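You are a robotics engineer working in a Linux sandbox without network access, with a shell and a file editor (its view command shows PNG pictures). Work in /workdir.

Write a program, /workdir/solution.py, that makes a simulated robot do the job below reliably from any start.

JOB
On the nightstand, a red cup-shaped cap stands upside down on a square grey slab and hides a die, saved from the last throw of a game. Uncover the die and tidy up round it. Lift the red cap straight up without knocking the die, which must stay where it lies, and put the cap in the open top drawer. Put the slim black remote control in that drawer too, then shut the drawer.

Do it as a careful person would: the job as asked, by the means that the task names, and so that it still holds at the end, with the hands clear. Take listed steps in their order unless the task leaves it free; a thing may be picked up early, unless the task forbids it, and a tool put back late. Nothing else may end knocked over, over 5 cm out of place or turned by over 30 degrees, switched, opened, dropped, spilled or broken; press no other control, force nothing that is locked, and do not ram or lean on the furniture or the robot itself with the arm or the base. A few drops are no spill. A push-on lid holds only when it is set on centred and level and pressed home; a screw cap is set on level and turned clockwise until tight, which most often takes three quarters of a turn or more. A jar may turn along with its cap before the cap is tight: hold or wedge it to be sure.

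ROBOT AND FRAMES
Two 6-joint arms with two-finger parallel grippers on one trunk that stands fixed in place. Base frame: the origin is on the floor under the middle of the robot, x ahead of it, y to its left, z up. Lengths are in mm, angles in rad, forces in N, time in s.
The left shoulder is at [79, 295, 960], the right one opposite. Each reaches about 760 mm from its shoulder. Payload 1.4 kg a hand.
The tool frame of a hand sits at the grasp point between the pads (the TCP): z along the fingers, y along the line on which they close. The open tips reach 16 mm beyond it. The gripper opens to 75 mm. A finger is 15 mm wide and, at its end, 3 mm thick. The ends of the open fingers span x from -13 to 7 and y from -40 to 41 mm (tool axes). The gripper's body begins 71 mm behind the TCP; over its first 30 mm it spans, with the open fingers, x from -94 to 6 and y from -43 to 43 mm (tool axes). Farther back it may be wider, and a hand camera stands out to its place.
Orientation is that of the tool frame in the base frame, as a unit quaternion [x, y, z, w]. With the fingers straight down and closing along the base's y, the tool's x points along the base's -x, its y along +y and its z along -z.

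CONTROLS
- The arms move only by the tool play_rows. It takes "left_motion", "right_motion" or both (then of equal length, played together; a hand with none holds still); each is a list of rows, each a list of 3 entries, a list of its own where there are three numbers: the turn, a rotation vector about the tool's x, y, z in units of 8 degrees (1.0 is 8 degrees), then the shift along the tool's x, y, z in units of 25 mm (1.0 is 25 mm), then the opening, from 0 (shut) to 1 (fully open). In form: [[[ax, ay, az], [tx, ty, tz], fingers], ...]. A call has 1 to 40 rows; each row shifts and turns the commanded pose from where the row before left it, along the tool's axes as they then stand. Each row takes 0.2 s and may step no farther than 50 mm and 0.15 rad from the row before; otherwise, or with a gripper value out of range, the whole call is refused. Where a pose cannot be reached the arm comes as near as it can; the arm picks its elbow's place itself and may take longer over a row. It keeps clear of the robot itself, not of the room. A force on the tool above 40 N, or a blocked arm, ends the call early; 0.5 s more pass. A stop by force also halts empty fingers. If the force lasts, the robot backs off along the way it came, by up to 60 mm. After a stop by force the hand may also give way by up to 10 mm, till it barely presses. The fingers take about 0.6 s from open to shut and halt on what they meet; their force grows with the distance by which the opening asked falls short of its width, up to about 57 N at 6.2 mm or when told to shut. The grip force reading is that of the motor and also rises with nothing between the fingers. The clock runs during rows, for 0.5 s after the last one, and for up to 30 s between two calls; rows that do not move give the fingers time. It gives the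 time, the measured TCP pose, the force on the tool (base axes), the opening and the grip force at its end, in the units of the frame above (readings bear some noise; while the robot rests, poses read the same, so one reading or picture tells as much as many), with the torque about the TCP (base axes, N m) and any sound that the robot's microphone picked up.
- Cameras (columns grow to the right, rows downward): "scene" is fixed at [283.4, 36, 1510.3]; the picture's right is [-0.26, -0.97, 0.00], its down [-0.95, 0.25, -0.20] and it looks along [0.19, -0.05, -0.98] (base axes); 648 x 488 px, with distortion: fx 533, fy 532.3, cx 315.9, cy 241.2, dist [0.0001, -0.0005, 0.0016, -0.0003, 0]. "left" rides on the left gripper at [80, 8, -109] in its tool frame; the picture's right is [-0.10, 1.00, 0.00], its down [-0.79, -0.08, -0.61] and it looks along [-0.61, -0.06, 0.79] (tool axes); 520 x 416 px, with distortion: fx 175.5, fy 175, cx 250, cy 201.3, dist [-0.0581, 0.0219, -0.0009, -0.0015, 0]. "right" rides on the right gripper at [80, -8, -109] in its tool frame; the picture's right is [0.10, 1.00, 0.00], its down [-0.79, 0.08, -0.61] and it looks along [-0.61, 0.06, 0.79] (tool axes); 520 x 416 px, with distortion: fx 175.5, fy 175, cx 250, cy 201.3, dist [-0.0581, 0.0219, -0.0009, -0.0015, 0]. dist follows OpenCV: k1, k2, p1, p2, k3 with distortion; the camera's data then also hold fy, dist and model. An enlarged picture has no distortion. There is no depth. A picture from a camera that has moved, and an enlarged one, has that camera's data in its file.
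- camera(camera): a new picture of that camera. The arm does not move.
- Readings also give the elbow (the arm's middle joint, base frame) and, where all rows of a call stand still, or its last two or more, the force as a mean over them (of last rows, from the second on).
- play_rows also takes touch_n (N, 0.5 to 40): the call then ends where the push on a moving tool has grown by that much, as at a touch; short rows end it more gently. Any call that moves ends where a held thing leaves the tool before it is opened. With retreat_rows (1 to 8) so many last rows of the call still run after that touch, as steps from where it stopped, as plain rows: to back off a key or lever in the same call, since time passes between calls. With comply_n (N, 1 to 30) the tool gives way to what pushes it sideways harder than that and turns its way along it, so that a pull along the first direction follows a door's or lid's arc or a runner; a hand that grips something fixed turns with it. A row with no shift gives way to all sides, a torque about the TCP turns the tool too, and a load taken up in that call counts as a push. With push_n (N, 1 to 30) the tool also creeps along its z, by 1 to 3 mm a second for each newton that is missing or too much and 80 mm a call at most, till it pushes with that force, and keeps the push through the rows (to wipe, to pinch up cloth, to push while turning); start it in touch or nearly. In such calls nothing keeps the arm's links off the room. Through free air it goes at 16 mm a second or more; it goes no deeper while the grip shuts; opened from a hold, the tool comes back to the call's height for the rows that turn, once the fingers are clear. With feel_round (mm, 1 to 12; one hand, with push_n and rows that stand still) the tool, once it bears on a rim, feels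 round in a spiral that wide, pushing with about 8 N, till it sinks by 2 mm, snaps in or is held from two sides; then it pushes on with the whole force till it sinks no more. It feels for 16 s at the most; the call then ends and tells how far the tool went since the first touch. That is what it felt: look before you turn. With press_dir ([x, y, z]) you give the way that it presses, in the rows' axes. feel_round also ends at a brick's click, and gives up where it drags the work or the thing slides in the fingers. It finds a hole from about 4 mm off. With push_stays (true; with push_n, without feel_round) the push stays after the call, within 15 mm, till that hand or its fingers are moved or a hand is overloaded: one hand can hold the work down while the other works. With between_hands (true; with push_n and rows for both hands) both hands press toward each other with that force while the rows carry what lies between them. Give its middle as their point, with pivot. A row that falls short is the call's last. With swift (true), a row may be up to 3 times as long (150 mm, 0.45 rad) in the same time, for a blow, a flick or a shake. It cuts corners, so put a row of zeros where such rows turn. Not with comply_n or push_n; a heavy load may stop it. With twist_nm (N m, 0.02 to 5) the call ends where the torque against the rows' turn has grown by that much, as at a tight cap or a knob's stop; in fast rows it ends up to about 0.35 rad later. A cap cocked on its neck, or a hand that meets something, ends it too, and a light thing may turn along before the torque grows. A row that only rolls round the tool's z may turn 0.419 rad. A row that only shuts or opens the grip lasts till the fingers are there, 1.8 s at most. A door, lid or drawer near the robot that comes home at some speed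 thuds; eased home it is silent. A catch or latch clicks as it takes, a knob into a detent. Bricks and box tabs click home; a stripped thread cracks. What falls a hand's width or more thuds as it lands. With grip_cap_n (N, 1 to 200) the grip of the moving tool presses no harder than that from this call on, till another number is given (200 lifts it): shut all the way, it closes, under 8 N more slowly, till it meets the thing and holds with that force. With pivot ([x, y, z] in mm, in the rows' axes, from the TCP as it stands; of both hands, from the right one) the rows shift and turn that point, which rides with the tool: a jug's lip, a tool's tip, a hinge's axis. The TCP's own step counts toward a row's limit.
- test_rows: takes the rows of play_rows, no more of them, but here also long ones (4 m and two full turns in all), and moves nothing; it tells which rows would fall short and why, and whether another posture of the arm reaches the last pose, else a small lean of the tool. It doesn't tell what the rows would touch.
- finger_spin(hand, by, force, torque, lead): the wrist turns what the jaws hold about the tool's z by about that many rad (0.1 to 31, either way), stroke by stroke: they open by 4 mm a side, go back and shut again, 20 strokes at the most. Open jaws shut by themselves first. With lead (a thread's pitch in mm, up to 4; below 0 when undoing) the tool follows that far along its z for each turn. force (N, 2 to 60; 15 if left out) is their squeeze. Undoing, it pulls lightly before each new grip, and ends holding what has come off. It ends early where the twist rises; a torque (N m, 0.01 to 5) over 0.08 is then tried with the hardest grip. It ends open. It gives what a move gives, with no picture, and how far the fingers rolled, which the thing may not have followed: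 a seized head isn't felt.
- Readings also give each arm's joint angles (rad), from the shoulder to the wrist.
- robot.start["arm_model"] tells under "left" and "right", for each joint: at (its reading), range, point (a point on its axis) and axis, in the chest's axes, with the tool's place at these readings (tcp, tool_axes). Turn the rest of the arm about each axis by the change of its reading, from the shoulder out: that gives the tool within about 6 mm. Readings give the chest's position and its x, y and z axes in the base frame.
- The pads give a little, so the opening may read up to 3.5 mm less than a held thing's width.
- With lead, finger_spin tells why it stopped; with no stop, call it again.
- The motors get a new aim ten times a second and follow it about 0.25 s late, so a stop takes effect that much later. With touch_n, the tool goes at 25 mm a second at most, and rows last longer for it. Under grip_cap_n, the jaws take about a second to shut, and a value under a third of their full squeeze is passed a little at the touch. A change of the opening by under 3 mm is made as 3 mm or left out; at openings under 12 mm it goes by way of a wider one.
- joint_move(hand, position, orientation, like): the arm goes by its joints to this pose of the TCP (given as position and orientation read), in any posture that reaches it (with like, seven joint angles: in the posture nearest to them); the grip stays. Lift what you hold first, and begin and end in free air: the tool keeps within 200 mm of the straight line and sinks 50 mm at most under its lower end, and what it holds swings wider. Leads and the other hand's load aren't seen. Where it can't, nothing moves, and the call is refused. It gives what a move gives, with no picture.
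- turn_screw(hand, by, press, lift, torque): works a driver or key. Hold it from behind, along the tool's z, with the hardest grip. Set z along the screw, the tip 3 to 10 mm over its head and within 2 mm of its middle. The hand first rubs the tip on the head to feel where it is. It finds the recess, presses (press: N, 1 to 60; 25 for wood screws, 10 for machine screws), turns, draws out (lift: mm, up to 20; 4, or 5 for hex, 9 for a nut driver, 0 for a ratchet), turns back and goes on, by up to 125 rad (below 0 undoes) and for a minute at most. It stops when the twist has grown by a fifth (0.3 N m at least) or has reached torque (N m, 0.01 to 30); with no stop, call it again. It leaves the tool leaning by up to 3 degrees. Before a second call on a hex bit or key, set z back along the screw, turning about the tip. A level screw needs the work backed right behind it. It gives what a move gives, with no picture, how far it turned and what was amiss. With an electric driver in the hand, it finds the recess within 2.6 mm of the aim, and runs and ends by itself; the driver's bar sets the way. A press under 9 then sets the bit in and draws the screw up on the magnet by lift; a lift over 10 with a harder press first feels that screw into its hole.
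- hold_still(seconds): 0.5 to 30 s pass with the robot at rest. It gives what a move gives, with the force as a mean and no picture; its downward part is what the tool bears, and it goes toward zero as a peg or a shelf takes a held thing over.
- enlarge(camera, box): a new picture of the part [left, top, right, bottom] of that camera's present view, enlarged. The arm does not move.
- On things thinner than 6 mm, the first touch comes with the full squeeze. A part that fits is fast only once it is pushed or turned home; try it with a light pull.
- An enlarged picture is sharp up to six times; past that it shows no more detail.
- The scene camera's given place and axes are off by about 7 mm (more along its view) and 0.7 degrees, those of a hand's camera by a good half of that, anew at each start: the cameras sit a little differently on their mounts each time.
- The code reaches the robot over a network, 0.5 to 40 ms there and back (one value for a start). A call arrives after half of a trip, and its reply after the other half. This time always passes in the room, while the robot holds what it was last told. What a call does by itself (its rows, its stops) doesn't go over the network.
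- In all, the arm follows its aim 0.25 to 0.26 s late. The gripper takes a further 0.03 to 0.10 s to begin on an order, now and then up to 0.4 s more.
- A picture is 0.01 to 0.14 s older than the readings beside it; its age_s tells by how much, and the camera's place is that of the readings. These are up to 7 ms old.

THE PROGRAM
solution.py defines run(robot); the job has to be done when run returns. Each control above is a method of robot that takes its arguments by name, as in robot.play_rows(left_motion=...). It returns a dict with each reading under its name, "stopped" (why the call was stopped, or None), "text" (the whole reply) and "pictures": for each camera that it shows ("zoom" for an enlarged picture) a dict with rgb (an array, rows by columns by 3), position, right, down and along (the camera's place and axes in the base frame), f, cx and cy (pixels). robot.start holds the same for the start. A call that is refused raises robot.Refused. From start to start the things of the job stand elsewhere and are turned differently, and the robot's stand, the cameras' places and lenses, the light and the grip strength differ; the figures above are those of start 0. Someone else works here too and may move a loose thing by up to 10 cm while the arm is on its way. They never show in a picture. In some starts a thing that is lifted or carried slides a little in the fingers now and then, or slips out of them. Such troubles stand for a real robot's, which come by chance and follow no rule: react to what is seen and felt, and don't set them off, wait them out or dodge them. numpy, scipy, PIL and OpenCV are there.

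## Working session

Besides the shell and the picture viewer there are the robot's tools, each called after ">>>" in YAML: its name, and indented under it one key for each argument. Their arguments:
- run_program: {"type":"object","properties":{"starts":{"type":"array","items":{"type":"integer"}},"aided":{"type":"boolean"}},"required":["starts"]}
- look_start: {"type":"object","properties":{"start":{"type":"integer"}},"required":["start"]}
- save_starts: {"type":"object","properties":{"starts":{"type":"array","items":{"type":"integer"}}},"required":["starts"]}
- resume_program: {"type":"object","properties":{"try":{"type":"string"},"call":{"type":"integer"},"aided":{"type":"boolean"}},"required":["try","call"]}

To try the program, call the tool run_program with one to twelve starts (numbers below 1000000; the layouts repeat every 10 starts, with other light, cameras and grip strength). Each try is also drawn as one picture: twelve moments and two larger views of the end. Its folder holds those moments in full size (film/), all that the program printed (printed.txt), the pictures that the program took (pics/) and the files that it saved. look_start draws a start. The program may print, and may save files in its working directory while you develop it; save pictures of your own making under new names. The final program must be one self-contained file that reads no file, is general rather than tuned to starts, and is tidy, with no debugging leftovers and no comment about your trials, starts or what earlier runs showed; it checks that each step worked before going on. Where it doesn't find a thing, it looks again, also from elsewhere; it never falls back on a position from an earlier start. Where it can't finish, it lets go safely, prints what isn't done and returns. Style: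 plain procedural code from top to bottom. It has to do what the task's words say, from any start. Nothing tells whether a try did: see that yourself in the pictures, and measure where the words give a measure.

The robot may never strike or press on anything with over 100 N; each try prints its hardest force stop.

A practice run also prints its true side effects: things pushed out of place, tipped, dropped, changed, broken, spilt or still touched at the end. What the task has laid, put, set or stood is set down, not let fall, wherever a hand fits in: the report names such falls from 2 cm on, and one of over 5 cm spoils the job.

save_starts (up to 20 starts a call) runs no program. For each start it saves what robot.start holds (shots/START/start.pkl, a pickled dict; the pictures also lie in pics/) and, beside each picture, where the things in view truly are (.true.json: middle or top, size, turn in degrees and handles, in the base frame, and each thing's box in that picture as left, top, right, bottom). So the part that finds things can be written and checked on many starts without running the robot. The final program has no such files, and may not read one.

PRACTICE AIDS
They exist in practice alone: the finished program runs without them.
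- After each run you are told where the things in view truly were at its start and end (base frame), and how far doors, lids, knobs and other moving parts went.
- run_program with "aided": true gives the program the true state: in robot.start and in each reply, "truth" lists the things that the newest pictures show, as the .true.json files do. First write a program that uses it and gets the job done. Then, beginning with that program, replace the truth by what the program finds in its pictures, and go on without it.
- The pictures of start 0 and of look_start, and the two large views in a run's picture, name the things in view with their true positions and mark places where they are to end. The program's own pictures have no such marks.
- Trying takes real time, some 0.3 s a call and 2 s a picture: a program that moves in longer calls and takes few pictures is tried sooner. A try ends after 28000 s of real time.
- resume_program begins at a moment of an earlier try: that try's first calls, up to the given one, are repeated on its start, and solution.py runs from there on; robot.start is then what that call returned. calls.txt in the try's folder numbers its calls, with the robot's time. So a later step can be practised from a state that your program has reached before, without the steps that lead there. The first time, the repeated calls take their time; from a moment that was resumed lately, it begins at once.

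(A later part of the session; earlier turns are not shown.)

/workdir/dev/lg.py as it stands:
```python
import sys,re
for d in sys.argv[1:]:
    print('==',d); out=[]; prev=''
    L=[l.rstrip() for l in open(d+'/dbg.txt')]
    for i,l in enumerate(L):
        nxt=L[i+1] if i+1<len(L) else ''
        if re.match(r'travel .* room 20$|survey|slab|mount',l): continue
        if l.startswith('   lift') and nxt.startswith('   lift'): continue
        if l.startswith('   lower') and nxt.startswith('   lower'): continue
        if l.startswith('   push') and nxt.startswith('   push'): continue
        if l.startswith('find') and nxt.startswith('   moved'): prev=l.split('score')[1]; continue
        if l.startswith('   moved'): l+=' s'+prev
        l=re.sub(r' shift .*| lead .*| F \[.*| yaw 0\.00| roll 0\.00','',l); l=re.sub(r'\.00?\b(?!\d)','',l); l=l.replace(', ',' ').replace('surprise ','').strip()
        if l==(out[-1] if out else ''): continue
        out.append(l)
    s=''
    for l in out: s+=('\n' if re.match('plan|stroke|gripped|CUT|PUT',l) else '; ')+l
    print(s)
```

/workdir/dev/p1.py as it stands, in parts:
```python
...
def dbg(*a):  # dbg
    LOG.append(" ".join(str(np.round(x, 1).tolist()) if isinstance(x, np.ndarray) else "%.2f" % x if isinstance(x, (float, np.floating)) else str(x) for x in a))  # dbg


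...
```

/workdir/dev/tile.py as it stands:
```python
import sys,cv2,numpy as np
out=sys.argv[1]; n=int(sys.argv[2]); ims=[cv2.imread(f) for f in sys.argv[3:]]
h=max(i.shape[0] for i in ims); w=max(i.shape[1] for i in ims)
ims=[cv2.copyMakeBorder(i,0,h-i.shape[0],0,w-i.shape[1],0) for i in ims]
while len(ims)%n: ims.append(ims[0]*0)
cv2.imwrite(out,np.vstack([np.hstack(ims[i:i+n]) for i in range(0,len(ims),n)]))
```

>>> run_program:
  starts: [20,18,14,17]

```text
start 20: the program ran to its end; ended at 406 s after 211 calls; force stops 0; side effects: none; picture: runs/013_start20/film.png
truly, at the start (base frame, mm): lid middle [610.0, 140.0, 644.0], turned 90.0 degrees; top nightstand drawer compartment top [404.0, -37.0, 437.0], turned -90.0 degrees; television remote middle [657.0, 23.0, 607.0], turned 97.0 degrees; top nightstand drawer middle [405.0, -37.0, 469.0], slid to 270.0 (shut 0.0, open 330.0); handheld console power button middle [651.0, -51.0, 620.0], slid to -0.0 (shut 0.0, open 2.0); remote power button middle [627.0, 19.0, 616.0], slid to -0.0 (shut 0.0, open 2.0); handheld console middle [671.0, -126.0, 611.0], turned 92.0 degrees; handheld console left thumb stick middle [694.0, -202.0, 623.0], turned to -0.0 degrees (shut 0.0, open 20.0); remote source button middle [650.0, 22.0, 616.0], slid to -0.0 (shut 0.0, open 2.0); handheld console right thumb stick middle [689.0, -50.0, 623.0], turned to -0.0 degrees (shut 0.0, open 20.0); oat bar middle [324.0, -130.0, 445.0], turned -91.0 degrees; oat bar middle [406.0, -134.0, 445.0], turned -84.0 degrees; remote louder button middle [673.0, 25.0, 616.0], slid to -0.0 (shut 0.0, open 2.0); oat bar middle [482.0, -127.0, 445.0], turned -87.0 degrees
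truly, at the end (base frame, mm): lid middle [673.0, -17.0, 463.0], turned 52.0 degrees; television remote middle [597.0, 18.0, 445.0], turned -30.0 degrees; top nightstand drawer middle [675.0, -37.0, 469.0], slid to -0.0 (shut 0.0, open 330.0); die middle [610.0, 140.0, 626.0], turned 90.0 degrees
truly, parts that move: top nightstand drawer slides from 0 (shut) to 330 (open) mm: 270 at the start, 0 to 270 on the way, -0 at the end; handheld console power button slides from 0 (shut) to 2 (open) mm: -0 at the start, -0 to -0 on the way, -0 at the end; remote power button slides from 0 (shut) to 2 (open) mm: -0 at the start, -0 to -0 on the way, -0 at the end; handheld console left thumb stick turns from 0 (shut) to 20 (open) degrees: -0 at the start, -0 to -0 on the way, -0 at the end; remote source button slides from 0 (shut) to 2 (open) mm: -0 at the start, -0 to -0 on the way, -0 at the end; handheld console right thumb stick turns from 0 (shut) to 20 (open) degrees: -0 at the start, -0 to -0 on the way, -0 at the end; remote louder button slides from 0 (shut) to 2 (open) mm: -0 at the start, -0 to -0 on the way, -0 at the end; remote quieter button slides from 0 (shut) to 2 (open) mm: -0 at the start, -0 to -0 on the way, -0 at the end

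start 18: the program ran to its end; ended at 343 s after 193 calls; force stops 0; side effects: none; picture: runs/013_start18/film.png
truly, at the start (base frame, mm): lid middle [360.0, 110.0, 644.0], turned 180.0 degrees; top nightstand drawer compartment top [537.0, -96.0, 437.0], turned 0.0 degrees; television remote middle [473.0, 229.0, 607.0], turned 5.0 degrees; top nightstand drawer middle [537.0, -96.0, 469.0], slid to 270.0 (shut 0.0, open 330.0); plaster model base middle [360.0, 110.0, 609.0], turned 180.0 degrees; remote quieter button middle [476.0, 190.0, 616.0], slid to -0.0 (shut 0.0, open 2.0); remote louder button middle [474.0, 213.0, 616.0], slid to -0.0 (shut 0.0, open 2.0); remote source button middle [473.0, 236.0, 616.0], slid to -0.0 (shut 0.0, open 2.0); remote power button middle [471.0, 259.0, 616.0], slid to -0.0 (shut 0.0, open 2.0); handheld console power button middle [551.0, 151.0, 620.0], slid to -0.0 (shut 0.0, open 2.0); handheld console right thumb stick middle [550.0, 189.0, 623.0], turned to -0.0 degrees (shut 0.0, open 20.0); handheld console middle [626.0, 171.0, 611.0], turned -178.0 degrees; handheld console left thumb stick middle [702.0, 194.0, 623.0], turned to -0.0 degrees (shut 0.0, open 20.0); quarter middle [382.0, -73.0, 438.0], turned 25.0 degrees; dime middle [423.0, -74.0, 438.0], turned -69.0 degrees; nickel middle [464.0, -76.0, 438.0], turned 73.0 degrees
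truly, at the end (base frame, mm): lid middle [521.0, 108.0, 463.0], turned 82.0 degrees; television remote middle [467.0, 164.0, 446.0], turned 135.0 degrees; top nightstand drawer middle [537.0, 174.0, 469.0], slid to -0.0 (shut 0.0, open 330.0); die middle [360.0, 110.0, 626.0], turned 180.0 degrees; plaster model base middle [360.0, 110.0, 609.0], turned 180.0 degrees; handheld console right thumb stick middle [550.0, 189.0, 623.0], turned to -0.0 degrees (shut 0.0, open 20.0); handheld console power button middle [551.0, 151.0, 620.0], slid to -0.0 (shut 0.0, open 2.0); headphones middle [700.0, 440.0, 1035.0], turned -145.0 degrees
truly, parts that move: top nightstand drawer slides from 0 (shut) to 330 (open) mm: 270 at the start, -0 to 270 on the way, -0 at the end; remote quieter button slides from 0 (shut) to 2 (open) mm: -0 at the start, -0 to -0 on the way, -0 at the end; remote louder button slides from 0 (shut) to 2 (open) mm: -0 at the start, -0 to -0 on the way, -0 at the end; remote source button slides from 0 (shut) to 2 (open) mm: -0 at the start, -0 to -0 on the way, -0 at the end; remote power button slides from 0 (shut) to 2 (open) mm: -0 at the start, -0 to -0 on the way, -0 at the end; handheld console power button slides from 0 (shut) to 2 (open) mm: -0 at the start, -0 to -0 on the way, -0 at the end; handheld console right thumb stick turns from 0 (shut) to 20 (open) degrees: -0 at the start, -0 to -0 on the way, -0 at the end; handheld console left thumb stick turns from 0 (shut) to 20 (open) degrees: -0 at the start, -0 to -0 on the way, -0 at the end

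start 14: the program ran to its end; ended at 372 s after 190 calls; force stops 0; side effects: remote was dropped, not set down; television remote was let fall 22 cm into its place; picture: runs/013_start14/film.png
truly, at the start (base frame, mm): lid middle [610.0, 140.0, 644.0], turned 90.0 degrees; top nightstand drawer compartment top [404.0, -37.0, 437.0], turned -90.0 degrees; television remote middle [638.0, 38.0, 607.0], turned -70.0 degrees; top nightstand drawer middle [405.0, -37.0, 469.0], slid to 270.0 (shut 0.0, open 330.0); plaster model base middle [610.0, 140.0, 609.0], turned 90.0 degrees; remote quieter button middle [601.0, 24.0, 616.0], slid to -0.0 (shut 0.0, open 2.0); handheld console power button middle [651.0, -51.0, 620.0], slid to -0.0 (shut 0.0, open 2.0); remote louder button middle [623.0, 32.0, 616.0], slid to -0.0 (shut 0.0, open 2.0); handheld console middle [671.0, -126.0, 611.0], turned 92.0 degrees; oat bar middle [406.0, -134.0, 445.0], turned -84.0 degrees; oat bar middle [324.0, -130.0, 445.0], turned -91.0 degrees; remote source button middle [645.0, 40.0, 616.0], slid to -0.0 (shut 0.0, open 2.0); handheld console right thumb stick middle [689.0, -50.0, 623.0], turned to -0.0 degrees (shut 0.0, open 20.0); oat bar middle [482.0, -127.0, 445.0], turned -87.0 degrees; handheld console left thumb stick middle [694.0, -202.0, 623.0], turned to -0.0 degrees (shut 0.0, open 20.0); remote power button middle [666.0, 48.0, 616.0], slid to -0.0 (shut 0.0, open 2.0)
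truly, at the end (base frame, mm): lid middle [633.0, -45.0, 463.0], turned 68.0 degrees; television remote middle [578.0, 77.0, 449.0], turned -172.0 degrees; top nightstand drawer middle [675.0, -37.0, 469.0], slid to -0.0 (shut 0.0, open 330.0); die middle [610.0, 140.0, 626.0], turned 90.0 degrees
truly, parts that move: top nightstand drawer slides from 0 (shut) to 330 (open) mm: 270 at the start, 0 to 270.1 on the way, -0 at the end; remote quieter button slides from 0 (shut) to 2 (open) mm: -0 at the start, -0 to -0 on the way, -0 at the end; handheld console power button slides from 0 (shut) to 2 (open) mm: -0 at the start, -0 to -0 on the way, -0 at the end; remote louder button slides from 0 (shut) to 2 (open) mm: -0 at the start, -0 to -0 on the way, -0 at the end; remote source button slides from 0 (shut) to 2 (open) mm: -0 at the start, -0 to -0 on the way, -0 at the end; handheld console right thumb stick turns from 0 (shut) to 20 (open) degrees: -0 at the start, -0 to -0 on the way, -0 at the end; handheld console left thumb stick turns from 0 (shut) to 20 (open) degrees: -0 at the start, -0 to -0 on the way, -0 at the end; remote power button slides from 0 (shut) to 2 (open) mm: -0 at the start, -0 to -0 on the way, -0 at the end

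start 17: the program ran to its end; ended at 350 s after 181 calls; force stops 0; side effects: none; picture: runs/013_start17/film.png
truly, at the start (base frame, mm): lid middle [610.0, 140.0, 644.0], turned 90.0 degrees; top nightstand drawer compartment top [404.0, -37.0, 437.0], turned -90.0 degrees; television remote middle [633.0, 5.0, 607.0], turned 132.0 degrees; top nightstand drawer middle [405.0, -37.0, 469.0], slid to 270.0 (shut 0.0, open 330.0); plaster model base middle [610.0, 140.0, 609.0], turned 90.0 degrees; remote power button middle [611.0, -15.0, 616.0], slid to -0.0 (shut 0.0, open 2.0); remote source button middle [628.0, 0.0, 616.0], slid to -0.0 (shut 0.0, open 2.0); remote louder button middle [645.0, 16.0, 616.0], slid to -0.0 (shut 0.0, open 2.0); handheld console power button middle [651.0, -51.0, 620.0], slid to -0.0 (shut 0.0, open 2.0); remote quieter button middle [662.0, 31.0, 616.0], slid to -0.0 (shut 0.0, open 2.0); handheld console middle [671.0, -126.0, 611.0], turned 92.0 degrees; quarter middle [385.0, 118.0, 438.0], turned -154.0 degrees; quarter middle [341.0, 119.0, 438.0], turned -15.0 degrees; handheld console right thumb stick middle [689.0, -50.0, 623.0], turned to -0.0 degrees (shut 0.0, open 20.0); quarter middle [427.0, 118.0, 438.0], turned -65.0 degrees; quarter middle [299.0, 118.0, 438.0], turned -73.0 degrees
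truly, at the end (base frame, mm): lid middle [667.0, -19.0, 463.0], turned 51.0 degrees; television remote middle [596.0, 40.0, 446.0], turned 178.0 degrees; top nightstand drawer middle [675.0, -37.0, 469.0], slid to -0.0 (shut 0.0, open 330.0); die middle [610.0, 140.0, 626.0], turned 90.0 degrees
truly, parts that move: top nightstand drawer slides from 0 (shut) to 330 (open) mm: 270 at the start, 0 to 270 on the way, -0 at the end; remote power button slides from 0 (shut) to 2 (open) mm: -0 at the start, -0 to -0 on the way, -0 at the end; remote source button slides from 0 (shut) to 2 (open) mm: -0 at the start, -0 to -0 on the way, -0 at the end; remote louder button slides from 0 (shut) to 2 (open) mm: -0 at the start, -0 to -0 on the way, -0 at the end; handheld console power button slides from 0 (shut) to 2 (open) mm: -0 at the start, -0 to -0 on the way, -0 at the end; remote quieter button slides from 0 (shut) to 2 (open) mm: -0 at the start, -0 to -0 on the way, -0 at the end; handheld console right thumb stick turns from 0 (shut) to 20 (open) degrees: -0 at the start, -0 to -0 on the way, -0 at the end; handheld console left thumb stick turns from 0 (shut) to 20 (open) degrees: -0 at the start, -0 to -0 on the way, -0 at the end
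```

```bash
cd /workdir; python3 dev/lg.py runs/013_start14; grep -n -i "remote\|gripped\|lift\|lower\|CUT\|SOUND" runs/013_start14/dbg.txt | tail -70; cat runs/013_start14/printed.txt
```

```text
== runs/013_start14
; stand [463.3 -31.2] -0.23 0.42 opening 270; parking left [280 300 900] hidden 0 0 room 113.16; parking right [280 -300 900] hidden 0 0 room 113.16; stand [462.8 -32.3] 0.06 0.61 opening 270; look left (160 192) [-10.3 5.2 5.3] [1.7 -1.7 0]; look right (186 211) [-8.5 5 1] [0.6 -2.3 -0.2]; find cap [143.4 180.2 600] score 0.92; find cap [137.9 177.4 618] score 0.92; find cap [143.5 180.2 600] score 0.92; find cap [138 177.6 618] score 0.92; find remote [166.9 75.2 600] yaw 21.09 score 0.88
plan cap risk 1.42 left d 0 tilt 44 final [-79 20 437]; uvz [138 177.6 618] head 340 reach 82.52 room 45.78; uvz [-79 20 437] head 310.06 reach 46 room 21.71; look left (56 62) [-3.5 1.1 -2.6] [-0.1 0 -0.1]; moved by [0.5 -0.8] 0 s 0.94; look left (40 46) [-1.1 -0.9 -0.1] [0 -0.1 0.1]; moved by [0.2 -0.4] 0 s 0.95; settle [1.2 1.1 -0.1]; moved by [0.5 2.2] 0 s 0.79
gripped 54 [0.9 -0 -0.1]; lift [-3.6 0.9 37.9] 54; look left (35 38) [2.7 3 -0.2] [0.5 0 0.2]; settle [-0.3 -0.5 0.1]; lower [4.7 -3.1 -0.7] held 7.21; find cap [-75.7 20.1 437] score 0.88; find remote [167 75.2 600] yaw 21.10 score 0.88; find remote [167 75.1 600] yaw 21.13 score 0.88
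plan remote risk 1.32 right d 45 tilt 44 final [-151 68 437]; uvz [167 75.1 600] head 21.13 reach 20.69 room 19.53; uvz [70 -100 600] head 75.06 reach 85.64 room 17.90; look right (85 97) [0.2 -1.5 -1.4] [-0.4 0.2 0.1]; moved by [-0.5 -0.2] 0.10 s 0.78; look right (32 37) [-0.2 -0.1 -0.1] [0.2 -0 0.3]; moved by [0.1 0.4] -0.46 s 0.78; lower [0.7 1 -2.2] held 7.35; moved by [0.9 -1.5] -0.07 s 0.78
gripped 33.50 [2.6 0.4 -0.9]; lift [-3.4 -2.3 14.4] 33.50
CUT 159.20 stopped in row 5 (right hand): the held thing left the tool; the commanded pose is now the measured one; find remote [160.7 71.5 600] yaw 20.49 score 0.87
plan remote risk 1.19 right d 56 tilt 37 final [-151 68 437]; uvz [160.7 71.5 600] head 20.49 reach 16.81 room 40.92; uvz [-151 68 437] head 90.06 reach 57.42 room 15; look right (102 114) [-0.3 1.2 0.7] [-0.1 -0.1 -0.2]; moved by [-0.6 0.2] 0 s 0.76; look right (48 53) [-0.2 -0.6 -0.4] [-0 -0.1 0.1]; moved by [0.3 0.1] -0.48 s 0.76; lower [3.9 -1.4 -0.7] held 7.14; moved by [0.2 1.6] 0.07 s 0.80
gripped 33.50 [3.7 0.4 -0.7]; lift [-3 -1.3 29] 33.50; SOUND 217.40 heard: click
CUT 217.40 stopped in row 26 (right hand): the held thing left the tool; the commanded pose is now the measured one
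PUT DOWN FAILED 0; find remote [-169.6 112.2 437] yaw 97.86 score 0.59
stroke right 44 from 271 to 99.84 uvz [44 2 551] z [0 0 -10] room 24.68; push left 100.30 off [-7.8 -2.4] F 14 0 False; opening felt 100.30 seen 104
stroke left 0 from 104 to 29.71 uvz [8.8 93 488.1] z [5.7 0 -8.2] room 28.12; push left 28.38 off [3.4 -11.5] F 7.30 0 False; opening felt 28.38 seen 30
stroke right 0 from 28.38 to 0 uvz [6.7 -138 456.3] z [7.1 0 -7.1] room 27.15; push left 11.32 off [-6.4 -13.5] F 4.20 0 False; SOUND 348.40 heard: thud; push left -3.22 off [-8 -13.3] F 7.20 12.66 True; opening felt 0 seen 31
22:find remote [166.9, 75.2, 600.0] yaw 21.09 score 0.88
36:gripped 54.00 [0.9, -0.0, -0.1]
37:   lift [-0.4, -1.3, 0.9] 54.00
38:   lift [-2.6, 0.4, 3.0] 54.00
39:   lift [-0.4, 0.1, 11.4] 54.00
40:   lift [-0.2, -1.7, 15.4] 54.00
41:   lift [-1.9, 0.4, 20.0] 54.00
42:   lift [-2.9, -0.8, 27.6] 54.00
43:   lift [-3.6, 0.9, 37.9] 54.00
47:   lower [-0.2, -0.6, 9.8] held 0.00 F [-1.7, 0.5, 4.1]
48:   lower [-0.8, 1.0, 3.8] held 0.00 F [-1.4, 0.8, 4.4]
49:   lower [0.0, -1.6, 0.1] held 0.00 F [-0.1, 1.6, 5.5]
50:   lower [3.4, -3.1, -0.5] held 3.41 F [-1.0, 1.5, 5.2]
51:   lower [4.7, -3.1, -0.7] held 7.21 F [-1.5, 0.4, 6.0]
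56:find remote [167.0, 75.2, 600.0] yaw 21.10 score 0.88
59:find remote [167.0, 75.1, 600.0] yaw 21.13 score 0.88
60:plan remote risk 1.32 right d 45.00 tilt 44.00 final [-151.0, 68.0, 437.0]
65:find remote [166.5, 74.9, 600.0] yaw 21.23 score 0.78
68:find remote [166.6, 75.3, 600.0] yaw 20.77 score 0.78
70:   lower [3.3, 0.4, 0.7] held 2.28 F [-12.6, -8.6, 8.1]
71:   lower [1.4, 1.8, -0.8] held 4.81 F [0.9, 0.4, 1.3]
72:   lower [0.7, 1.0, -2.2] held 7.35 F [-9.1, -7.2, 8.0]
73:find remote [167.5, 73.8, 600.0] yaw 20.70 score 0.78
75:gripped 33.50 [2.6, 0.4, -0.9]
76:   lift [0.5, -1.5, 1.4] 33.50
77:   lift [-4.8, -0.5, 3.8] 33.50
78:   lift [-3.4, -2.3, 14.4] 33.50
79:CUT 159.20 stopped in row 5 (right hand): the held thing left the tool; the commanded pose is now the measured one 
83:find remote [160.7, 71.5, 600.0] yaw 20.49 score 0.87
84:plan remote risk 1.19 right d 56.00 tilt 37.00 final [-151.0, 68.0, 437.0]
89:find remote [160.0, 71.7, 600.0] yaw 20.49 score 0.76
92:find remote [160.3, 71.8, 600.0] yaw 20.00 score 0.76
94:   lower [2.2, -2.2, 0.2] held 0.00 F [-10.1, -5.7, 7.1]
95:   lower [3.9, 2.7, 1.1] held 4.92 F [0.2, 0.3, 0.8]
96:   lower [3.9, -1.4, -0.7] held 7.14 F [6.7, 4.8, -3.8]
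97:find remote [160.5, 73.4, 600.0] yaw 20.07 score 0.80
99:gripped 33.50 [3.7, 0.4, -0.7]
100:   lift [1.1, -1.8, 1.9] 33.50
101:   lift [-3.4, -1.9, 4.4] 33.50
102:   lift [-7.7, -4.3, 6.8] 33.50
103:   lift [-3.0, -1.3, 29.0] 33.50
105:SOUND 217.40 heard: click
106:CUT 217.40 stopped in row 26 (right hand): the held thing left the tool; the commanded pose is now the measured one 
111:find remote [-169.6, 112.2, 437.0] yaw 97.86 score 0.59
142:SOUND 348.40 heard: thud
```

View /workdir/runs/013_start14/film.png

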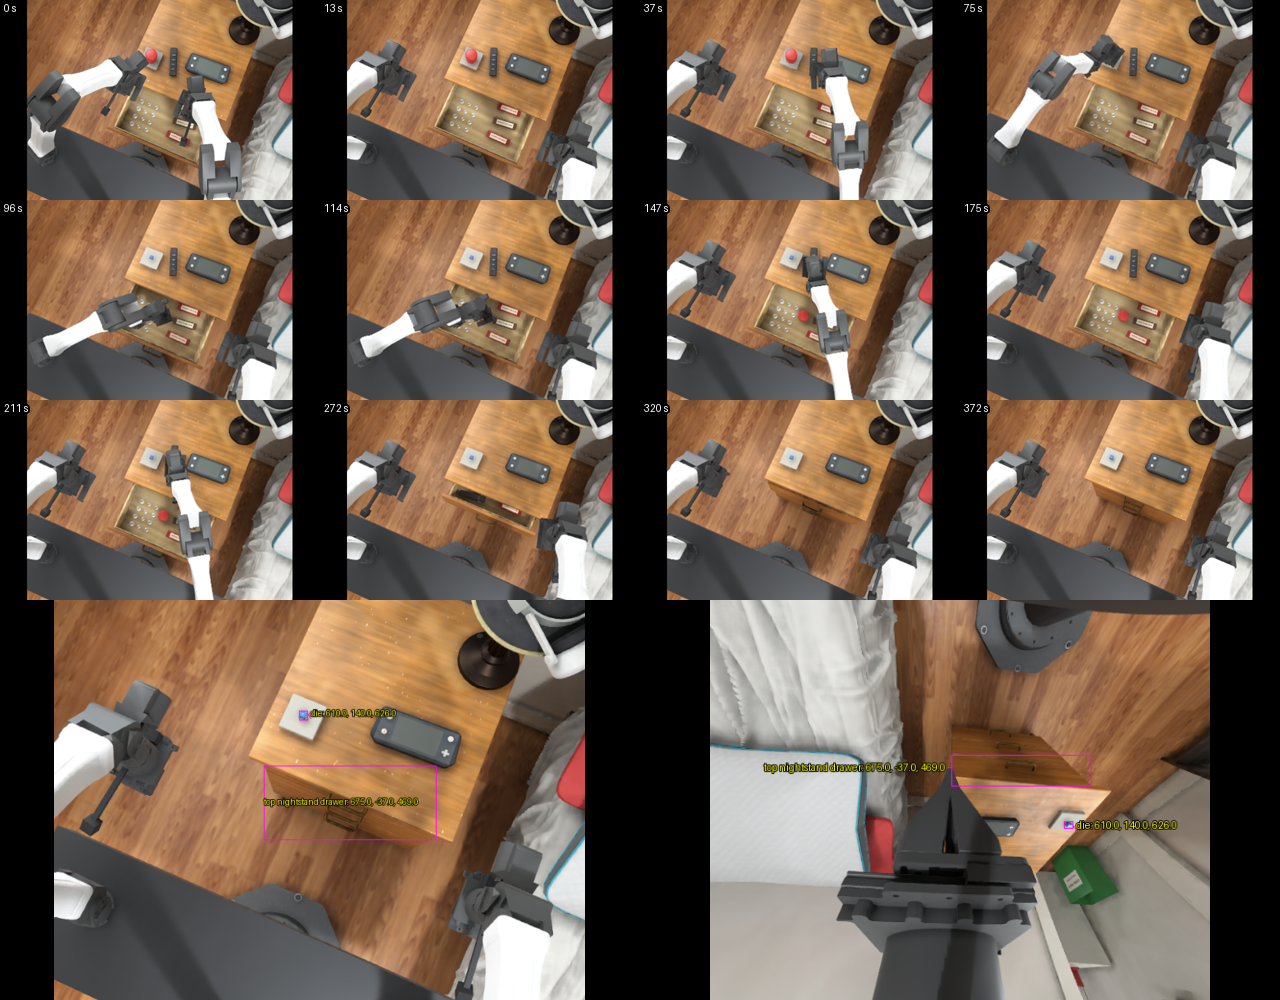

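```bash
cd /workdir; ls runs/013_start14/ runs/013_start14/pics runs/013_start14/film | head -120; sed -n 75,135p runs/013_start14/calls.txt | cut -c1-200
```

```text
runs/013_start14/:
calls.txt
dbg.txt
film
film.png
pics
printed.txt
solution.py

runs/013_start14/film:
00_0s.png
01_13s.png
02_37s.png
03_75s.png
04_96s.png
05_114s.png
06_147s.png
07_175s.png
08_211s.png
09_272s.png
10_320s.png
11_372s.png

runs/013_start14/pics:
000_left.json
000_left.png
000_right.json
000_right.png
000_scene.json
000_scene.png
007_scene.json
007_scene.png
008_zoom.json
008_zoom.png
009_zoom.json
009_zoom.png
012_zoom.json
012_zoom.png
013_left.json
013_left.png
019_zoom.json
019_zoom.png
020_right.json
020_right.png
024_zoom.json
024_zoom.png
025_zoom.json
025_zoom.png
028_left.json
028_left.png
031_left.json
031_left.png
040_left.json
040_left.png
054_left.json
054_left.png
082_zoom.json
082_zoom.png
083_zoom.json
083_zoom.png
084_zoom.json
084_zoom.png
085_zoom.json
085_zoom.png
089_right.json
089_right.png
093_right.json
093_right.png
101_right.json
101_right.png
118_zoom.json
118_zoom.png
119_zoom.json
119_zoom.png
123_right.json
123_right.png
127_right.json
127_right.png
135_right.json
135_right.png
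151_zoom.json
151_zoom.png
152_zoom.json
152_zoom.png
175_zoom.json
175_zoom.png
196_zoom.json
196_zoom.png
223_zoom.json
223_zoom.png
75 145.4 s play_rows
76 145.4 s camera
77 146.8 s play_rows
78 147.9 s play_rows
79 149.0 s play_rows
80 149.9 s play_rows
81 150.8 s play_rows
82 151.8 s play_rows
83 151.8 s camera
84 154.2 s play_rows
85 155.1 s play_rows
86 156.2 s play_rows
87 157.5 s play_rows
88 159.2 s play_rows
89 161.1 s play_rows
90 162.2 s play_rows
91 163.7 s play_rows
92 165.0 s play_rows
93 166.3 s play_rows
94 174.9 s play_rows
95 176.8 s play_rows
96 177.5 s joint_move
97 177.5 s enlarge
98 177.5 s enlarge
99 189.8 s play_rows
100 191.5 s play_rows
101 191.5 s camera
102 193.2 s play_rows
103 194.5 s play_rows
104 195.8 s play_rows
105 195.8 s camera
106 197.3 s play_rows
107 198.4 s play_rows
108 199.3 s play_rows
109 200.2 s play_rows
110 201.3 s play_rows
111 202.2 s play_rows
112 202.2 s camera
113 204.8 s play_rows
114 205.8 s play_rows
115 206.9 s play_rows
116 208.2 s play_rows
117 209.9 s play_rows
118 211.4 s play_rows
119 217.4 s play_rows
120 219.5 s play_rows
121 220.6 s play_rows
122 221.9 s play_rows
123 223.3 s play_rows
124 231.5 s play_rows
125 232.2 s joint_move
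126 232.2 s enlarge
127 232.2 s enlarge
128 241.7 s play_rows
129 242.6 s play_rows
130 243.9 s play_rows
131 245.2 s play_rows
132 247.2 s play_rows
133 248.9 s play_rows
134 249.8 s play_rows
135 251.5 s play_rows
```

```bash
cd /workdir; for d in runs/009_* runs/01[0-3]_*; do echo == $d; grep -h "plan remote\|gripped 3\|left the tool" $d/dbg.txt | cut -c1-110; done
```

```text
== runs/009_start11
plan remote risk 1.60 left d 0.00 tilt 44.00 final [-142.0, 60.0, 437.0]
gripped 34.60 [2.8, 0.7, 1.8]
== runs/009_start12
== runs/009_start15
== runs/010_start17
plan remote risk 1.42 right d 56.00 tilt 37.00 final [-152.0, 68.0, 437.0]
gripped 33.30 [-1.5, 1.0, -0.1]
CUT 148.80 stopped in row 1 (right hand): the held thing left the tool; the commanded pose is now the measured
plan remote risk 1.11 right d 56.00 tilt 37.00 final [-152.0, 68.0, 437.0]
gripped 33.30 [1.2, 2.0, 1.0]
== runs/010_start22
plan remote risk 2.15 left d 45.00 tilt 44.00 final [-76.0, 76.0, 437.0]
gripped 35.20 [-1.2, 0.8, -0.0]
plan remote risk 1.35 left d -25.00 tilt 44.00 final [-76.0, 76.0, 437.0]
gripped 33.50 [1.1, -0.7, 0.2]
== runs/010_start25
plan remote risk 1.01 left d 0.00 tilt 10.00 final [-69.0, 60.0, 437.0]
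gripped 33.20 [3.2, -0.5, 0.3]
plan remote risk 0.50 right d -25.00 tilt 20.00 final [-69.0, 60.0, 437.0]
gripped 33.20 [-1.1, -1.3, -1.5]
== runs/011_start13
plan remote risk 1.87 left d 56.00 tilt 44.00 final [-157.0, 68.0, 437.0]
gripped 35.10 [2.8, -0.3, 2.2]
plan remote risk 0.79 right d 45.00 tilt 37.00 final [-157.0, 68.0, 437.0]
gripped 33.50 [3.6, 0.2, 1.5]
== runs/011_start14
plan remote risk 1.34 right d 45.00 tilt 44.00 final [-151.0, 100.0, 437.0]
gripped 33.50 [-0.0, -0.4, -0.6]
CUT 144.50 stopped in row 6 (right hand): the held thing left the tool; the commanded pose is now the measured
plan remote risk 1.30 right d 45.00 tilt 44.00 final [-151.0, 100.0, 437.0]
gripped 33.50 [-0.1, 0.8, -0.5]
CUT 195.40 stopped in row 5 (right hand): the held thing left the tool; the commanded pose is now the measured
plan remote risk 1.21 right d 45.00 tilt 37.00 final [-159.0, 68.0, 437.0]
gripped 33.20 [1.1, 1.2, 0.7]
CUT 242.20 stopped in row 5 (right hand): the held thing left the tool; the commanded pose is now the measured
plan remote risk 1.08 right d 45.00 tilt 37.00 final [-159.0, 68.0, 437.0]
gripped 33.20 [1.2, 1.1, 0.1]
== runs/011_start18
plan remote risk 1.21 left d 0.00 tilt 10.00 final [-64.0, 52.0, 437.0]
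gripped 33.30 [-0.0, -1.4, 1.3]
plan remote risk 0.82 right d -25.00 tilt 29.00 final [-64.0, 52.0, 437.0]
gripped 33.30 [1.9, 2.1, 3.7]
== runs/011_start19
plan remote risk 1.38 left d 25.00 tilt 37.00 final [-63.0, 52.0, 437.0]
gripped 33.40 [0.4, 1.4, 0.7]
plan remote risk 0.98 right d -25.00 tilt 29.00 final [-64.0, 52.0, 437.0]
gripped 33.40 [1.3, 1.5, -0.1]
== runs/011_start20
== runs/012_start14
== runs/013_start14
plan remote risk 1.32 right d 45.00 tilt 44.00 final [-151.0, 68.0, 437.0]
gripped 33.50 [2.6, 0.4, -0.9]
CUT 159.20 stopped in row 5 (right hand): the held thing left the tool; the commanded pose is now the measured
plan remote risk 1.19 right d 56.00 tilt 37.00 final [-151.0, 68.0, 437.0]
gripped 33.50 [3.7, 0.4, -0.7]
CUT 217.40 stopped in row 26 (right hand): the held thing left the tool; the commanded pose is now the measure
== runs/013_start17
plan remote risk 1.51 right d 56.00 tilt 37.00 final [-152.0, 68.0, 437.0]
gripped 33.40 [0.9, -1.5, -2.5]
== runs/013_start18
plan remote risk 1.25 left d 25.00 tilt 10.00 final [-82.0, 68.0, 437.0]
gripped 33.70 [2.8, -0.3, 1.0]
plan remote risk 0.89 right d 0.00 tilt 29.00 final [-82.0, 68.0, 437.0]
gripped 33.30 [3.2, 2.4, 2.7]
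== runs/013_start20
plan remote risk 1.71 left d 45.00 tilt 44.00 final [-155.0, 76.0, 437.0]
gripped 34.50 [2.3, -0.6, -0.0]
plan remote risk 0.69 left d -25.00 tilt 0.00 final [-155.0, 60.0, 437.0]
gripped 33.60 [3.3, -1.7, -2.8]grep: runs/012_start14/dbg.txt: No such file or directory
```

```bash
cd /workdir; cat > dev/exp1.py <<'EOF'
import numpy as np
from scipy.spatial.transform import Rotation
def run(robot):
    r = robot.start
    print(r["text"][:900])
    def up(mm, n):
        nonlocal r
        R = Rotation.from_quat(r["right_orientation"]).as_matrix()
        s = (np.array([0,0,mm/n]) @ R / 25).tolist()
        r = robot.play_rows(right_motion=[[[0,0,0], s, 0.0]]*n)
        print(r["t"], r["right_position"], r["right_grip_width"], r["right_grip_force"], r["stopped"])
    def pic():
        robot.enlarge(camera="right", box=[150, 40, 350, 280])
    pic()
    for mm in (15, 15, 20, 30):
        up(mm, 4); pic()
    for k in range(3):
        r = robot.hold_still(seconds=3); print(r["t"], r["right_grip_width"], r["right_grip_force"], r["stopped"]); pic()
EOF
cp dev/exp1.py solution.py
```

```text
(no output)
```

>>> resume_program:
  try: "013_start14"
  call: 113

```text
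start 14: the program ran to its end; ended at 221 s after 15 calls; force stops 0; side effects: remote is still touched; picture: runs/014_start14/film.png
truly, at the start (base frame, mm): lid middle [610.0, 140.0, 644.0], turned 90.0 degrees; top nightstand drawer compartment top [404.0, -37.0, 437.0], turned -90.0 degrees; television remote middle [638.0, 38.0, 607.0], turned -70.0 degrees; top nightstand drawer middle [405.0, -37.0, 469.0], slid to 270.0 (shut 0.0, open 330.0); plaster model base middle [610.0, 140.0, 609.0], turned 90.0 degrees; remote quieter button middle [601.0, 24.0, 616.0], slid to -0.0 (shut 0.0, open 2.0); handheld console power button middle [651.0, -51.0, 620.0], slid to -0.0 (shut 0.0, open 2.0); remote louder button middle [623.0, 32.0, 616.0], slid to -0.0 (shut 0.0, open 2.0); handheld console middle [671.0, -126.0, 611.0], turned 92.0 degrees; oat bar middle [406.0, -134.0, 445.0], turned -84.0 degrees; oat bar middle [324.0, -130.0, 445.0], turned -91.0 degrees; remote source button middle [645.0, 40.0, 616.0], slid to -0.0 (shut 0.0, open 2.0); handheld console right thumb stick middle [689.0, -50.0, 623.0], turned to -0.0 degrees (shut 0.0, open 20.0); oat bar middle [482.0, -127.0, 445.0], turned -87.0 degrees; handheld console left thumb stick middle [694.0, -202.0, 623.0], turned to -0.0 degrees (shut 0.0, open 20.0); remote power button middle [666.0, 48.0, 616.0], slid to -0.0 (shut 0.0, open 2.0)
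truly, at the end (base frame, mm): lid middle [397.0, -16.0, 463.0], turned 59.0 degrees; top nightstand drawer compartment top [404.0, -37.0, 437.0], turned -90.0 degrees; television remote middle [623.0, 28.0, 664.0], turned -70.0 degrees; top nightstand drawer middle [405.0, -37.0, 469.0], slid to 270.0 (shut 0.0, open 330.0); die middle [610.0, 140.0, 626.0], turned 90.0 degrees; remote quieter button middle [586.0, 15.0, 674.0], slid to -0.0 (shut 0.0, open 2.0); remote louder button middle [608.0, 23.0, 673.0], slid to -0.0 (shut 0.0, open 2.0); remote source button middle [630.0, 31.0, 672.0], slid to -0.0 (shut 0.0, open 2.0); remote power button middle [651.0, 39.0, 671.0], slid to -0.0 (shut 0.0, open 2.0); handheld console power button middle [651.0, -51.0, 620.0], slid to -0.0 (shut 0.0, open 2.0); handheld console right thumb stick middle [689.0, -50.0, 623.0], turned to -0.0 degrees (shut 0.0, open 20.0); handheld console right stick base middle [689.0, -50.0, 618.0], turned to 0.0 degrees (shut 0.0, open 20.0); plaster model base middle [610.0, 140.0, 609.0], turned 90.0 degrees; handheld console middle [671.0, -126.0, 611.0], turned 92.0 degrees; handheld console left thumb stick middle [694.0, -202.0, 623.0], turned to -0.0 degrees (shut 0.0, open 20.0); handheld console left stick base middle [694.0, -202.0, 618.0], turned to 0.0 degrees (shut 0.0, open 20.0)
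truly, parts that move: top nightstand drawer slides from 0 (shut) to 330 (open) mm: 270 at the start, 270 to 270 on the way, 270 at the end; remote quieter button slides from 0 (shut) to 2 (open) mm: -0 at the start, -0 to -0 on the way, -0 at the end; handheld console power button slides from 0 (shut) to 2 (open) mm: -0 at the start, -0 to -0 on the way, -0 at the end; remote louder button slides from 0 (shut) to 2 (open) mm: -0 at the start, -0 to -0 on the way, -0 at the end; remote source button slides from 0 (shut) to 2 (open) mm: -0 at the start, -0 to -0 on the way, -0 at the end; handheld console right thumb stick turns from 0 (shut) to 20 (open) degrees: -0 at the start, -0 to -0 on the way, -0 at the end; handheld console left thumb stick turns from 0 (shut) to 20 (open) degrees: -0 at the start, -0 to -0 on the way, -0 at the end; remote power button slides from 0 (shut) to 2 (open) mm: -0 at the start, -0 to -0 on the way, -0 at the end
t: 204.8
left_position: [280.5, 299.0, 898.4]
left_orientation: [0.002, 1.0, -0.003, -0.002]
left_wrist_force: [-0.5, -0.5, -0.1]
left_mean force: [-0.01, 0.07, -0.05]
left_wrist_torque: [0.01, 0.0, 0.02]
left_grip_width: 71.0
left_grip_force: 0.1
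left_joint angles: [0.002, 0.03, 0.0, 2.126, 0.99, 1.566, -0.002]
left_elbow: [88.1, 300.1, 1223.9]
right_position: [579.4, 15.4, 614.0]
right_orientation: [-0.163, 0.938, 0.051, 0.301]
right_wrist_force: [-2.6, -1.9, 3.4]
right_mean force: [-3.98, -2.73, 3.34]
right_wrist_torque: [0.0, 0.05, 0.03]
right_grip_width: 33.5
right_grip_force: 40.1
right_joint angles: [0.567, 1.587, 0.0, 0.723, 0.223, 1.702, 0.183]
right_elbow: [298.8, -147.0, 956.0]
right joints allow a turn about the tool's z of: [1.92, -2.269]
chest position: [0.1, 0.1, 960.0]
chest axes: [[1.0, 0.0, 0.0], [0.0, 1.0, 0.0], [0.0, 0.0, 1.0]]
206.2 [575.8, 12.4, 615.6] 33.5 39.9 None
207.5 [568.4, 8.4, 620.8] 33.5 39.1 None
208.8 [570.1, 9.3, 642.5] 33.5 40.4 None
210.2 [570.3, 8.9, 673.9] 33.5 39.8 None
213.7 33.5 39.9 None
217.2 33.5 39.6 None
220.7 33.5 39.4 None
```

```bash
cd /workdir; ls runs/014_start14/pics | tail -20; python3 dev/tile.py /tmp/a.png 4 $(ls runs/014_start14/pics/*zoom.png | tail -8)
```

```text
138_zoom.json
138_zoom.png
140_zoom.json
140_zoom.png
142_zoom.json
142_zoom.png
144_zoom.json
144_zoom.png
146_zoom.json
146_zoom.png
149_zoom.json
149_zoom.png
151_zoom.json
151_zoom.png
153_zoom.json
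153_zoom.png
```

View /tmp/a.png

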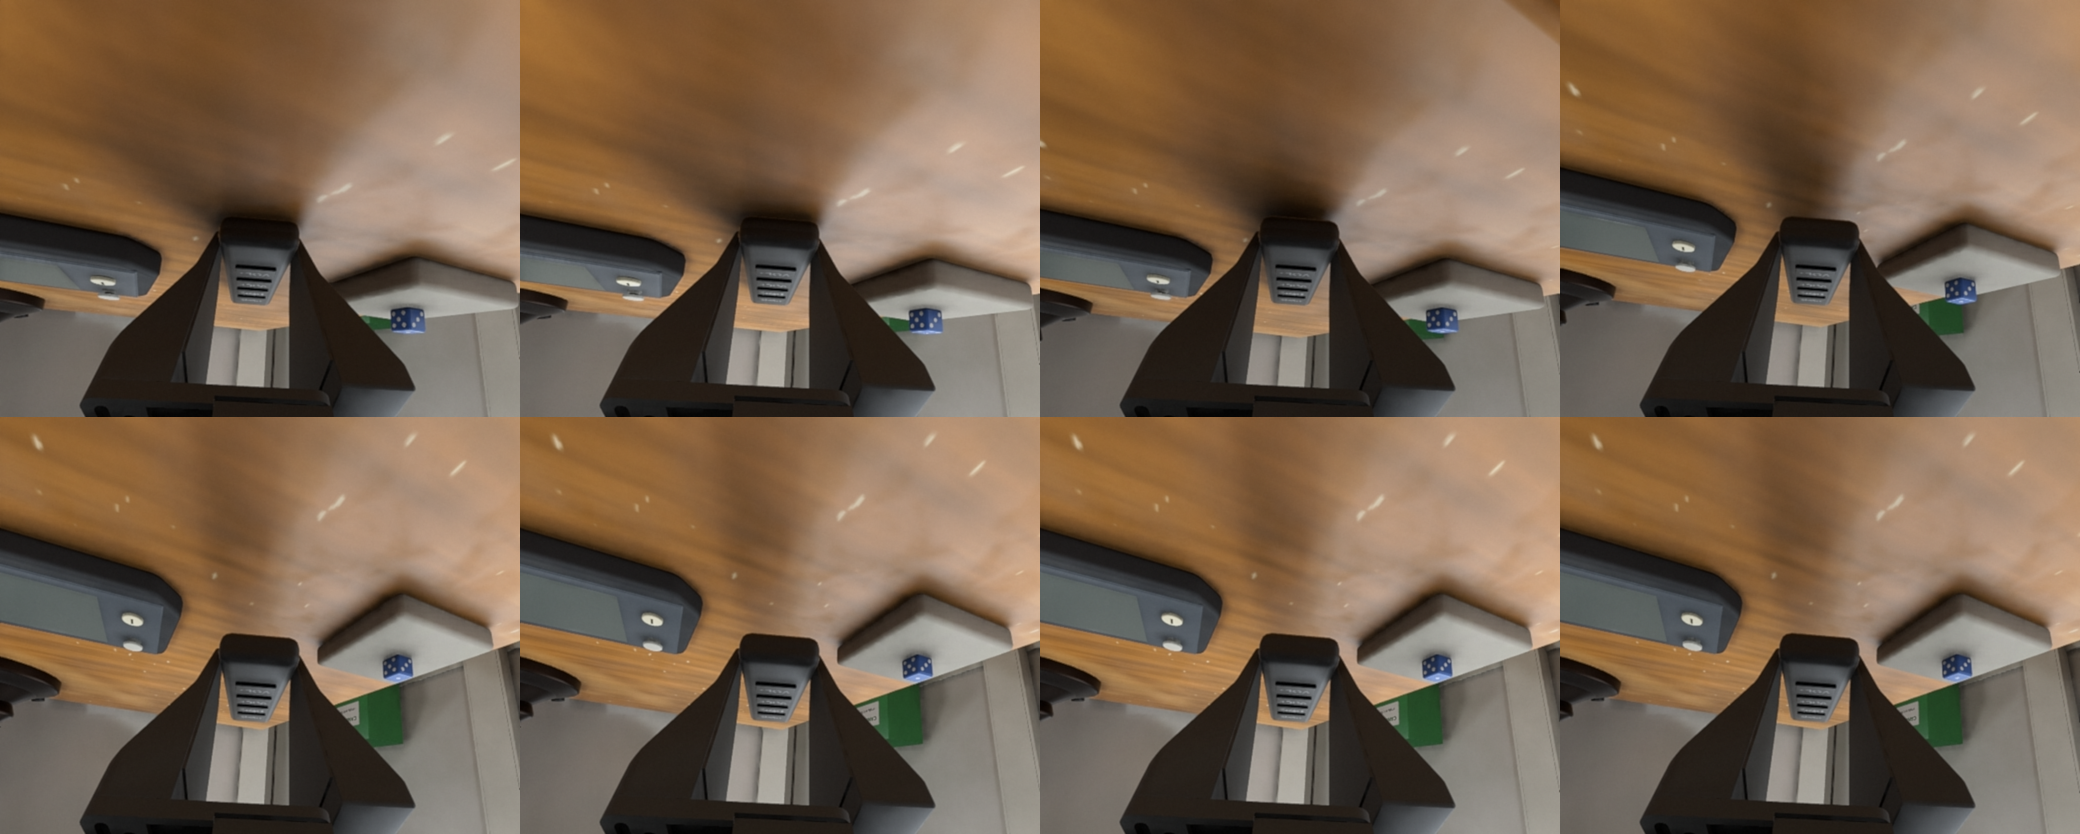

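```bash
cd /workdir; sed -n 100,110p runs/013_start14/dbg.txt; cat > dev/exp2.py <<'EOF'
import numpy as np
def run(robot):
    r = robot.start
    print("\n".join(l for l in r["text"].split("\n") if not l.startswith("left") and not l.startswith("chest")))
    robot.camera(camera="scene")
EOF
cp dev/exp2.py solution.py
```

```text
   lift [1.1, -1.8, 1.9] 33.50
   lift [-3.4, -1.9, 4.4] 33.50
   lift [-7.7, -4.3, 6.8] 33.50
   lift [-3.0, -1.3, 29.0] 33.50
travel right path 1 room 20
SOUND 217.40 heard: click
CUT 217.40 stopped in row 26 (right hand): the held thing left the tool; the commanded pose is now the measured one 
PUT DOWN FAILED 0.00
travel right path 0 room 20
slab [139.5, 178.3, 600.0] 0.94
survey opening 271.00
```

>>> resume_program:
  try: "013_start14"
  call: 119

```text
start 14: the program ran to its end; ended at 220 s after 1 calls; force stops 0; side effects: none; picture: runs/015_start14/film.png
truly, at the start (base frame, mm): lid middle [610.0, 140.0, 644.0], turned 90.0 degrees; top nightstand drawer compartment top [404.0, -37.0, 437.0], turned -90.0 degrees; television remote middle [638.0, 38.0, 607.0], turned -70.0 degrees; top nightstand drawer middle [405.0, -37.0, 469.0], slid to 270.0 (shut 0.0, open 330.0); plaster model base middle [610.0, 140.0, 609.0], turned 90.0 degrees; remote quieter button middle [601.0, 24.0, 616.0], slid to -0.0 (shut 0.0, open 2.0); handheld console power button middle [651.0, -51.0, 620.0], slid to -0.0 (shut 0.0, open 2.0); remote louder button middle [623.0, 32.0, 616.0], slid to -0.0 (shut 0.0, open 2.0); handheld console middle [671.0, -126.0, 611.0], turned 92.0 degrees; oat bar middle [406.0, -134.0, 445.0], turned -84.0 degrees; oat bar middle [324.0, -130.0, 445.0], turned -91.0 degrees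; remote source button middle [645.0, 40.0, 616.0], slid to -0.0 (shut 0.0, open 2.0); handheld console right thumb stick middle [689.0, -50.0, 623.0], turned to -0.0 degrees (shut 0.0, open 20.0); oat bar middle [482.0, -127.0, 445.0], turned -87.0 degrees; handheld console left thumb stick middle [694.0, -202.0, 623.0], turned to -0.0 degrees (shut 0.0, open 20.0); remote power button middle [666.0, 48.0, 616.0], slid to -0.0 (shut 0.0, open 2.0)
truly, at the end (base frame, mm): lid middle [397.0, -16.0, 463.0], turned 59.0 degrees; top nightstand drawer compartment top [404.0, -37.0, 437.0], turned -90.0 degrees; television remote middle [626.0, 30.0, 607.0], turned -71.0 degrees; top nightstand drawer middle [405.0, -37.0, 469.0], slid to 270.0 (shut 0.0, open 330.0); die middle [610.0, 140.0, 626.0], turned 90.0 degrees; remote quieter button middle [589.0, 17.0, 616.0], slid to -0.0 (shut 0.0, open 2.0); nickel middle [383.0, 34.0, 438.0], turned -56.0 degrees; nickel middle [341.0, 37.0, 438.0], turned -147.0 degrees; nickel middle [424.0, 36.0, 438.0], turned -17.0 degrees; nickel middle [299.0, 36.0, 438.0], turned -10.0 degrees; remote louder button middle [611.0, 25.0, 616.0], slid to -0.0 (shut 0.0, open 2.0); oat bar middle [324.0, -130.0, 445.0], turned -91.0 degrees; dime middle [343.0, 76.0, 438.0], turned -54.0 degrees; dime middle [383.0, 79.0, 438.0], turned -155.0 degrees; oat bar middle [406.0, -134.0, 445.0], turned -84.0 degrees; dime middle [426.0, 77.0, 438.0], turned -159.0 degrees
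truly, parts that move: top nightstand drawer slides from 0 (shut) to 330 (open) mm: 270 at the start, 270 to 270 on the way, 270 at the end; remote quieter button slides from 0 (shut) to 2 (open) mm: -0 at the start, -0 to -0 on the way, -0 at the end; handheld console power button slides from 0 (shut) to 2 (open) mm: -0 at the start, -0 to -0 on the way, -0 at the end; remote louder button slides from 0 (shut) to 2 (open) mm: -0 at the start, -0 to -0 on the way, -0 at the end; remote source button slides from 0 (shut) to 2 (open) mm: -0 at the start, -0 to -0 on the way, -0 at the end; handheld console right thumb stick turns from 0 (shut) to 20 (open) degrees: -0 at the start, -0 to -0 on the way, -0 at the end; handheld console left thumb stick turns from 0 (shut) to 20 (open) degrees: -0 at the start, -0 to -0 on the way, -0 at the end; remote power button slides from 0 (shut) to 2 (open) mm: -0 at the start, -0 to -0 on the way, -0 at the end
t: 220.4
right_position: [362.8, -22.8, 678.8]
right_orientation: [-0.606, 0.746, 0.197, 0.194]
right_wrist_force: [-0.8, 0.1, -1.0]
right_wrist_torque: [0.01, -0.03, -0.08]
right_grip_width: 0.0
right_grip_force: 35.0
right_joint angles: [0.641, 0.874, 0.0, 1.983, -0.113, 1.166, -0.641]
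right_elbow: [238.0, -166.9, 1129.2]
right joints allow a turn about the tool's z of: [2.793, -1.396]
```

```bash
cd /workdir; for d in runs/00[5-9]_* runs/01[0-3]_*; do [ -f $d/dbg.txt ] || continue; python3 - $d <<'EOF'
import sys,re
L=open(sys.argv[1]+'/dbg.txt').read().split('\n'); s=''
for i,l in enumerate(L[:-1]):
    if l.startswith('plan'): w=l.split(); s+=' | %s %s d%s t%s'%(w[1][:3],w[4][0],w[6][:-3],w[8][:-3])
    if l.startswith('gripped'): s+=' g%s z%s'%(l.split()[1],l.split()[-1][:-1])
    if 'left the tool' in l: s+=' LOST'
    if l.startswith('   lower') and not L[i+1].startswith('   lower'): s+=' low%s'%l.split(']')[0].split()[-1]
print(sys.argv[1][5:],s)
EOF
done
```

```text
007_start6  | cap l d0 t44 g54.10 z0.8 low0.7 | rem l d25 t37 g33.00 z0.6 low14.6
008_start6 
009_start11  | cap l d0 t24 g52.00 z3.0 low-13.7 | cap r d0 t44 g53.80 z-4.7 low-7.2 | rem l d0 t44 g34.60 z1.8 low9.2
009_start12  | cap l d0 t44 | cap l d0 t44 | cap l d0 t44 | cap l d0 t44 | cap l d0 t44 | cap l d0 t44 | cap l d0 t44 | cap l d0 t44 | cap l d0 t44 | cap l d0 t44
009_start15  | cap r d0 t44 | cap r d0 t44 | cap r d0 t44 | cap r d0 t44 | cap r d0 t44 | cap r d0 t44 | cap r d0 t44 | cap r d0 t44 | cap r d0 t44 | cap r d0 t44
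010_start17  | cap l d0 t44 g53.40 z2.1 low2.1 | rem r d56 t37 g33.30 z-0.1 LOST | rem r d56 t37 g33.30 z1.0 low1.5
010_start22  | cap l d0 t44 g54.20 z3.2 low0.7 | rem l d45 t44 g35.20 z-0.0 low2.2 | rem l d-25 t44 g33.50 z0.2 low0.1
010_start25  | cap r d0 t44 g53.20 z-0.1 low-4.2 | rem l d0 t10 g33.20 z0.3 low-0.1 | rem r d-25 t20 g33.20 z-1.5 low-1.1
011_start13  | cap l d0 t44 g53.80 z1.1 low-0.3 | rem l d56 t44 g35.10 z2.2 low5.6 | rem r d45 t37 g33.50 z1.5 low-0.8
011_start14  | cap l d0 t44 g54.00 z0.3 low-1.3 | rem r d45 t44 g33.50 z-0.6 LOST | rem r d45 t44 g33.50 z-0.5 LOST | rem r d45 t37 g33.20 z0.7 LOST | rem r d45 t37 g33.20 z0.1 low1.0
011_start18  | cap r d0 t44 g53.80 z-0.3 low-1.0 | rem l d0 t10 g33.30 z1.3 low2.2 | rem r d-25 t29 g33.30 z3.7 low5.9
011_start19  | cap r d0 t44 g53.80 z0.1 low9.4 | rem l d25 t37 g33.40 z0.7 low12.0 | rem r d-25 t29 g33.40 z-0.1 low-0.1
011_start20  | cap l d0 t38 g53.60 z-0.1 low-0.9 | cap r d0 t38 g53.90 z0.1 low9.4
013_start14  | cap l d0 t44 g54.00 z-0.1 low-0.7 | rem r d45 t44 low-2.2 g33.50 z-0.9 LOST | rem r d56 t37 low-0.7 g33.50 z-0.7 LOST
013_start17  | cap l d0 t44 g53.60 z-0.5 low2.9 | rem r d56 t37 low-2.5 g33.40 z-2.5 low-2.2
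013_start18  | cap r d0 t44 g53.80 z-2.6 low1.1 | rem l d25 t10 low1.1 g33.70 z1.0 low1.3 | rem r d0 t29 low1.7 g33.30 z2.7 low2.3
013_start20  | cap l d0 t44 g53.60 z2.3 low9.9 | rem l d45 t44 low-1.8 g34.50 z-0.0 low3.7 | rem l d-25 t0 low-3.2 g33.60 z-2.8 low5.8
```

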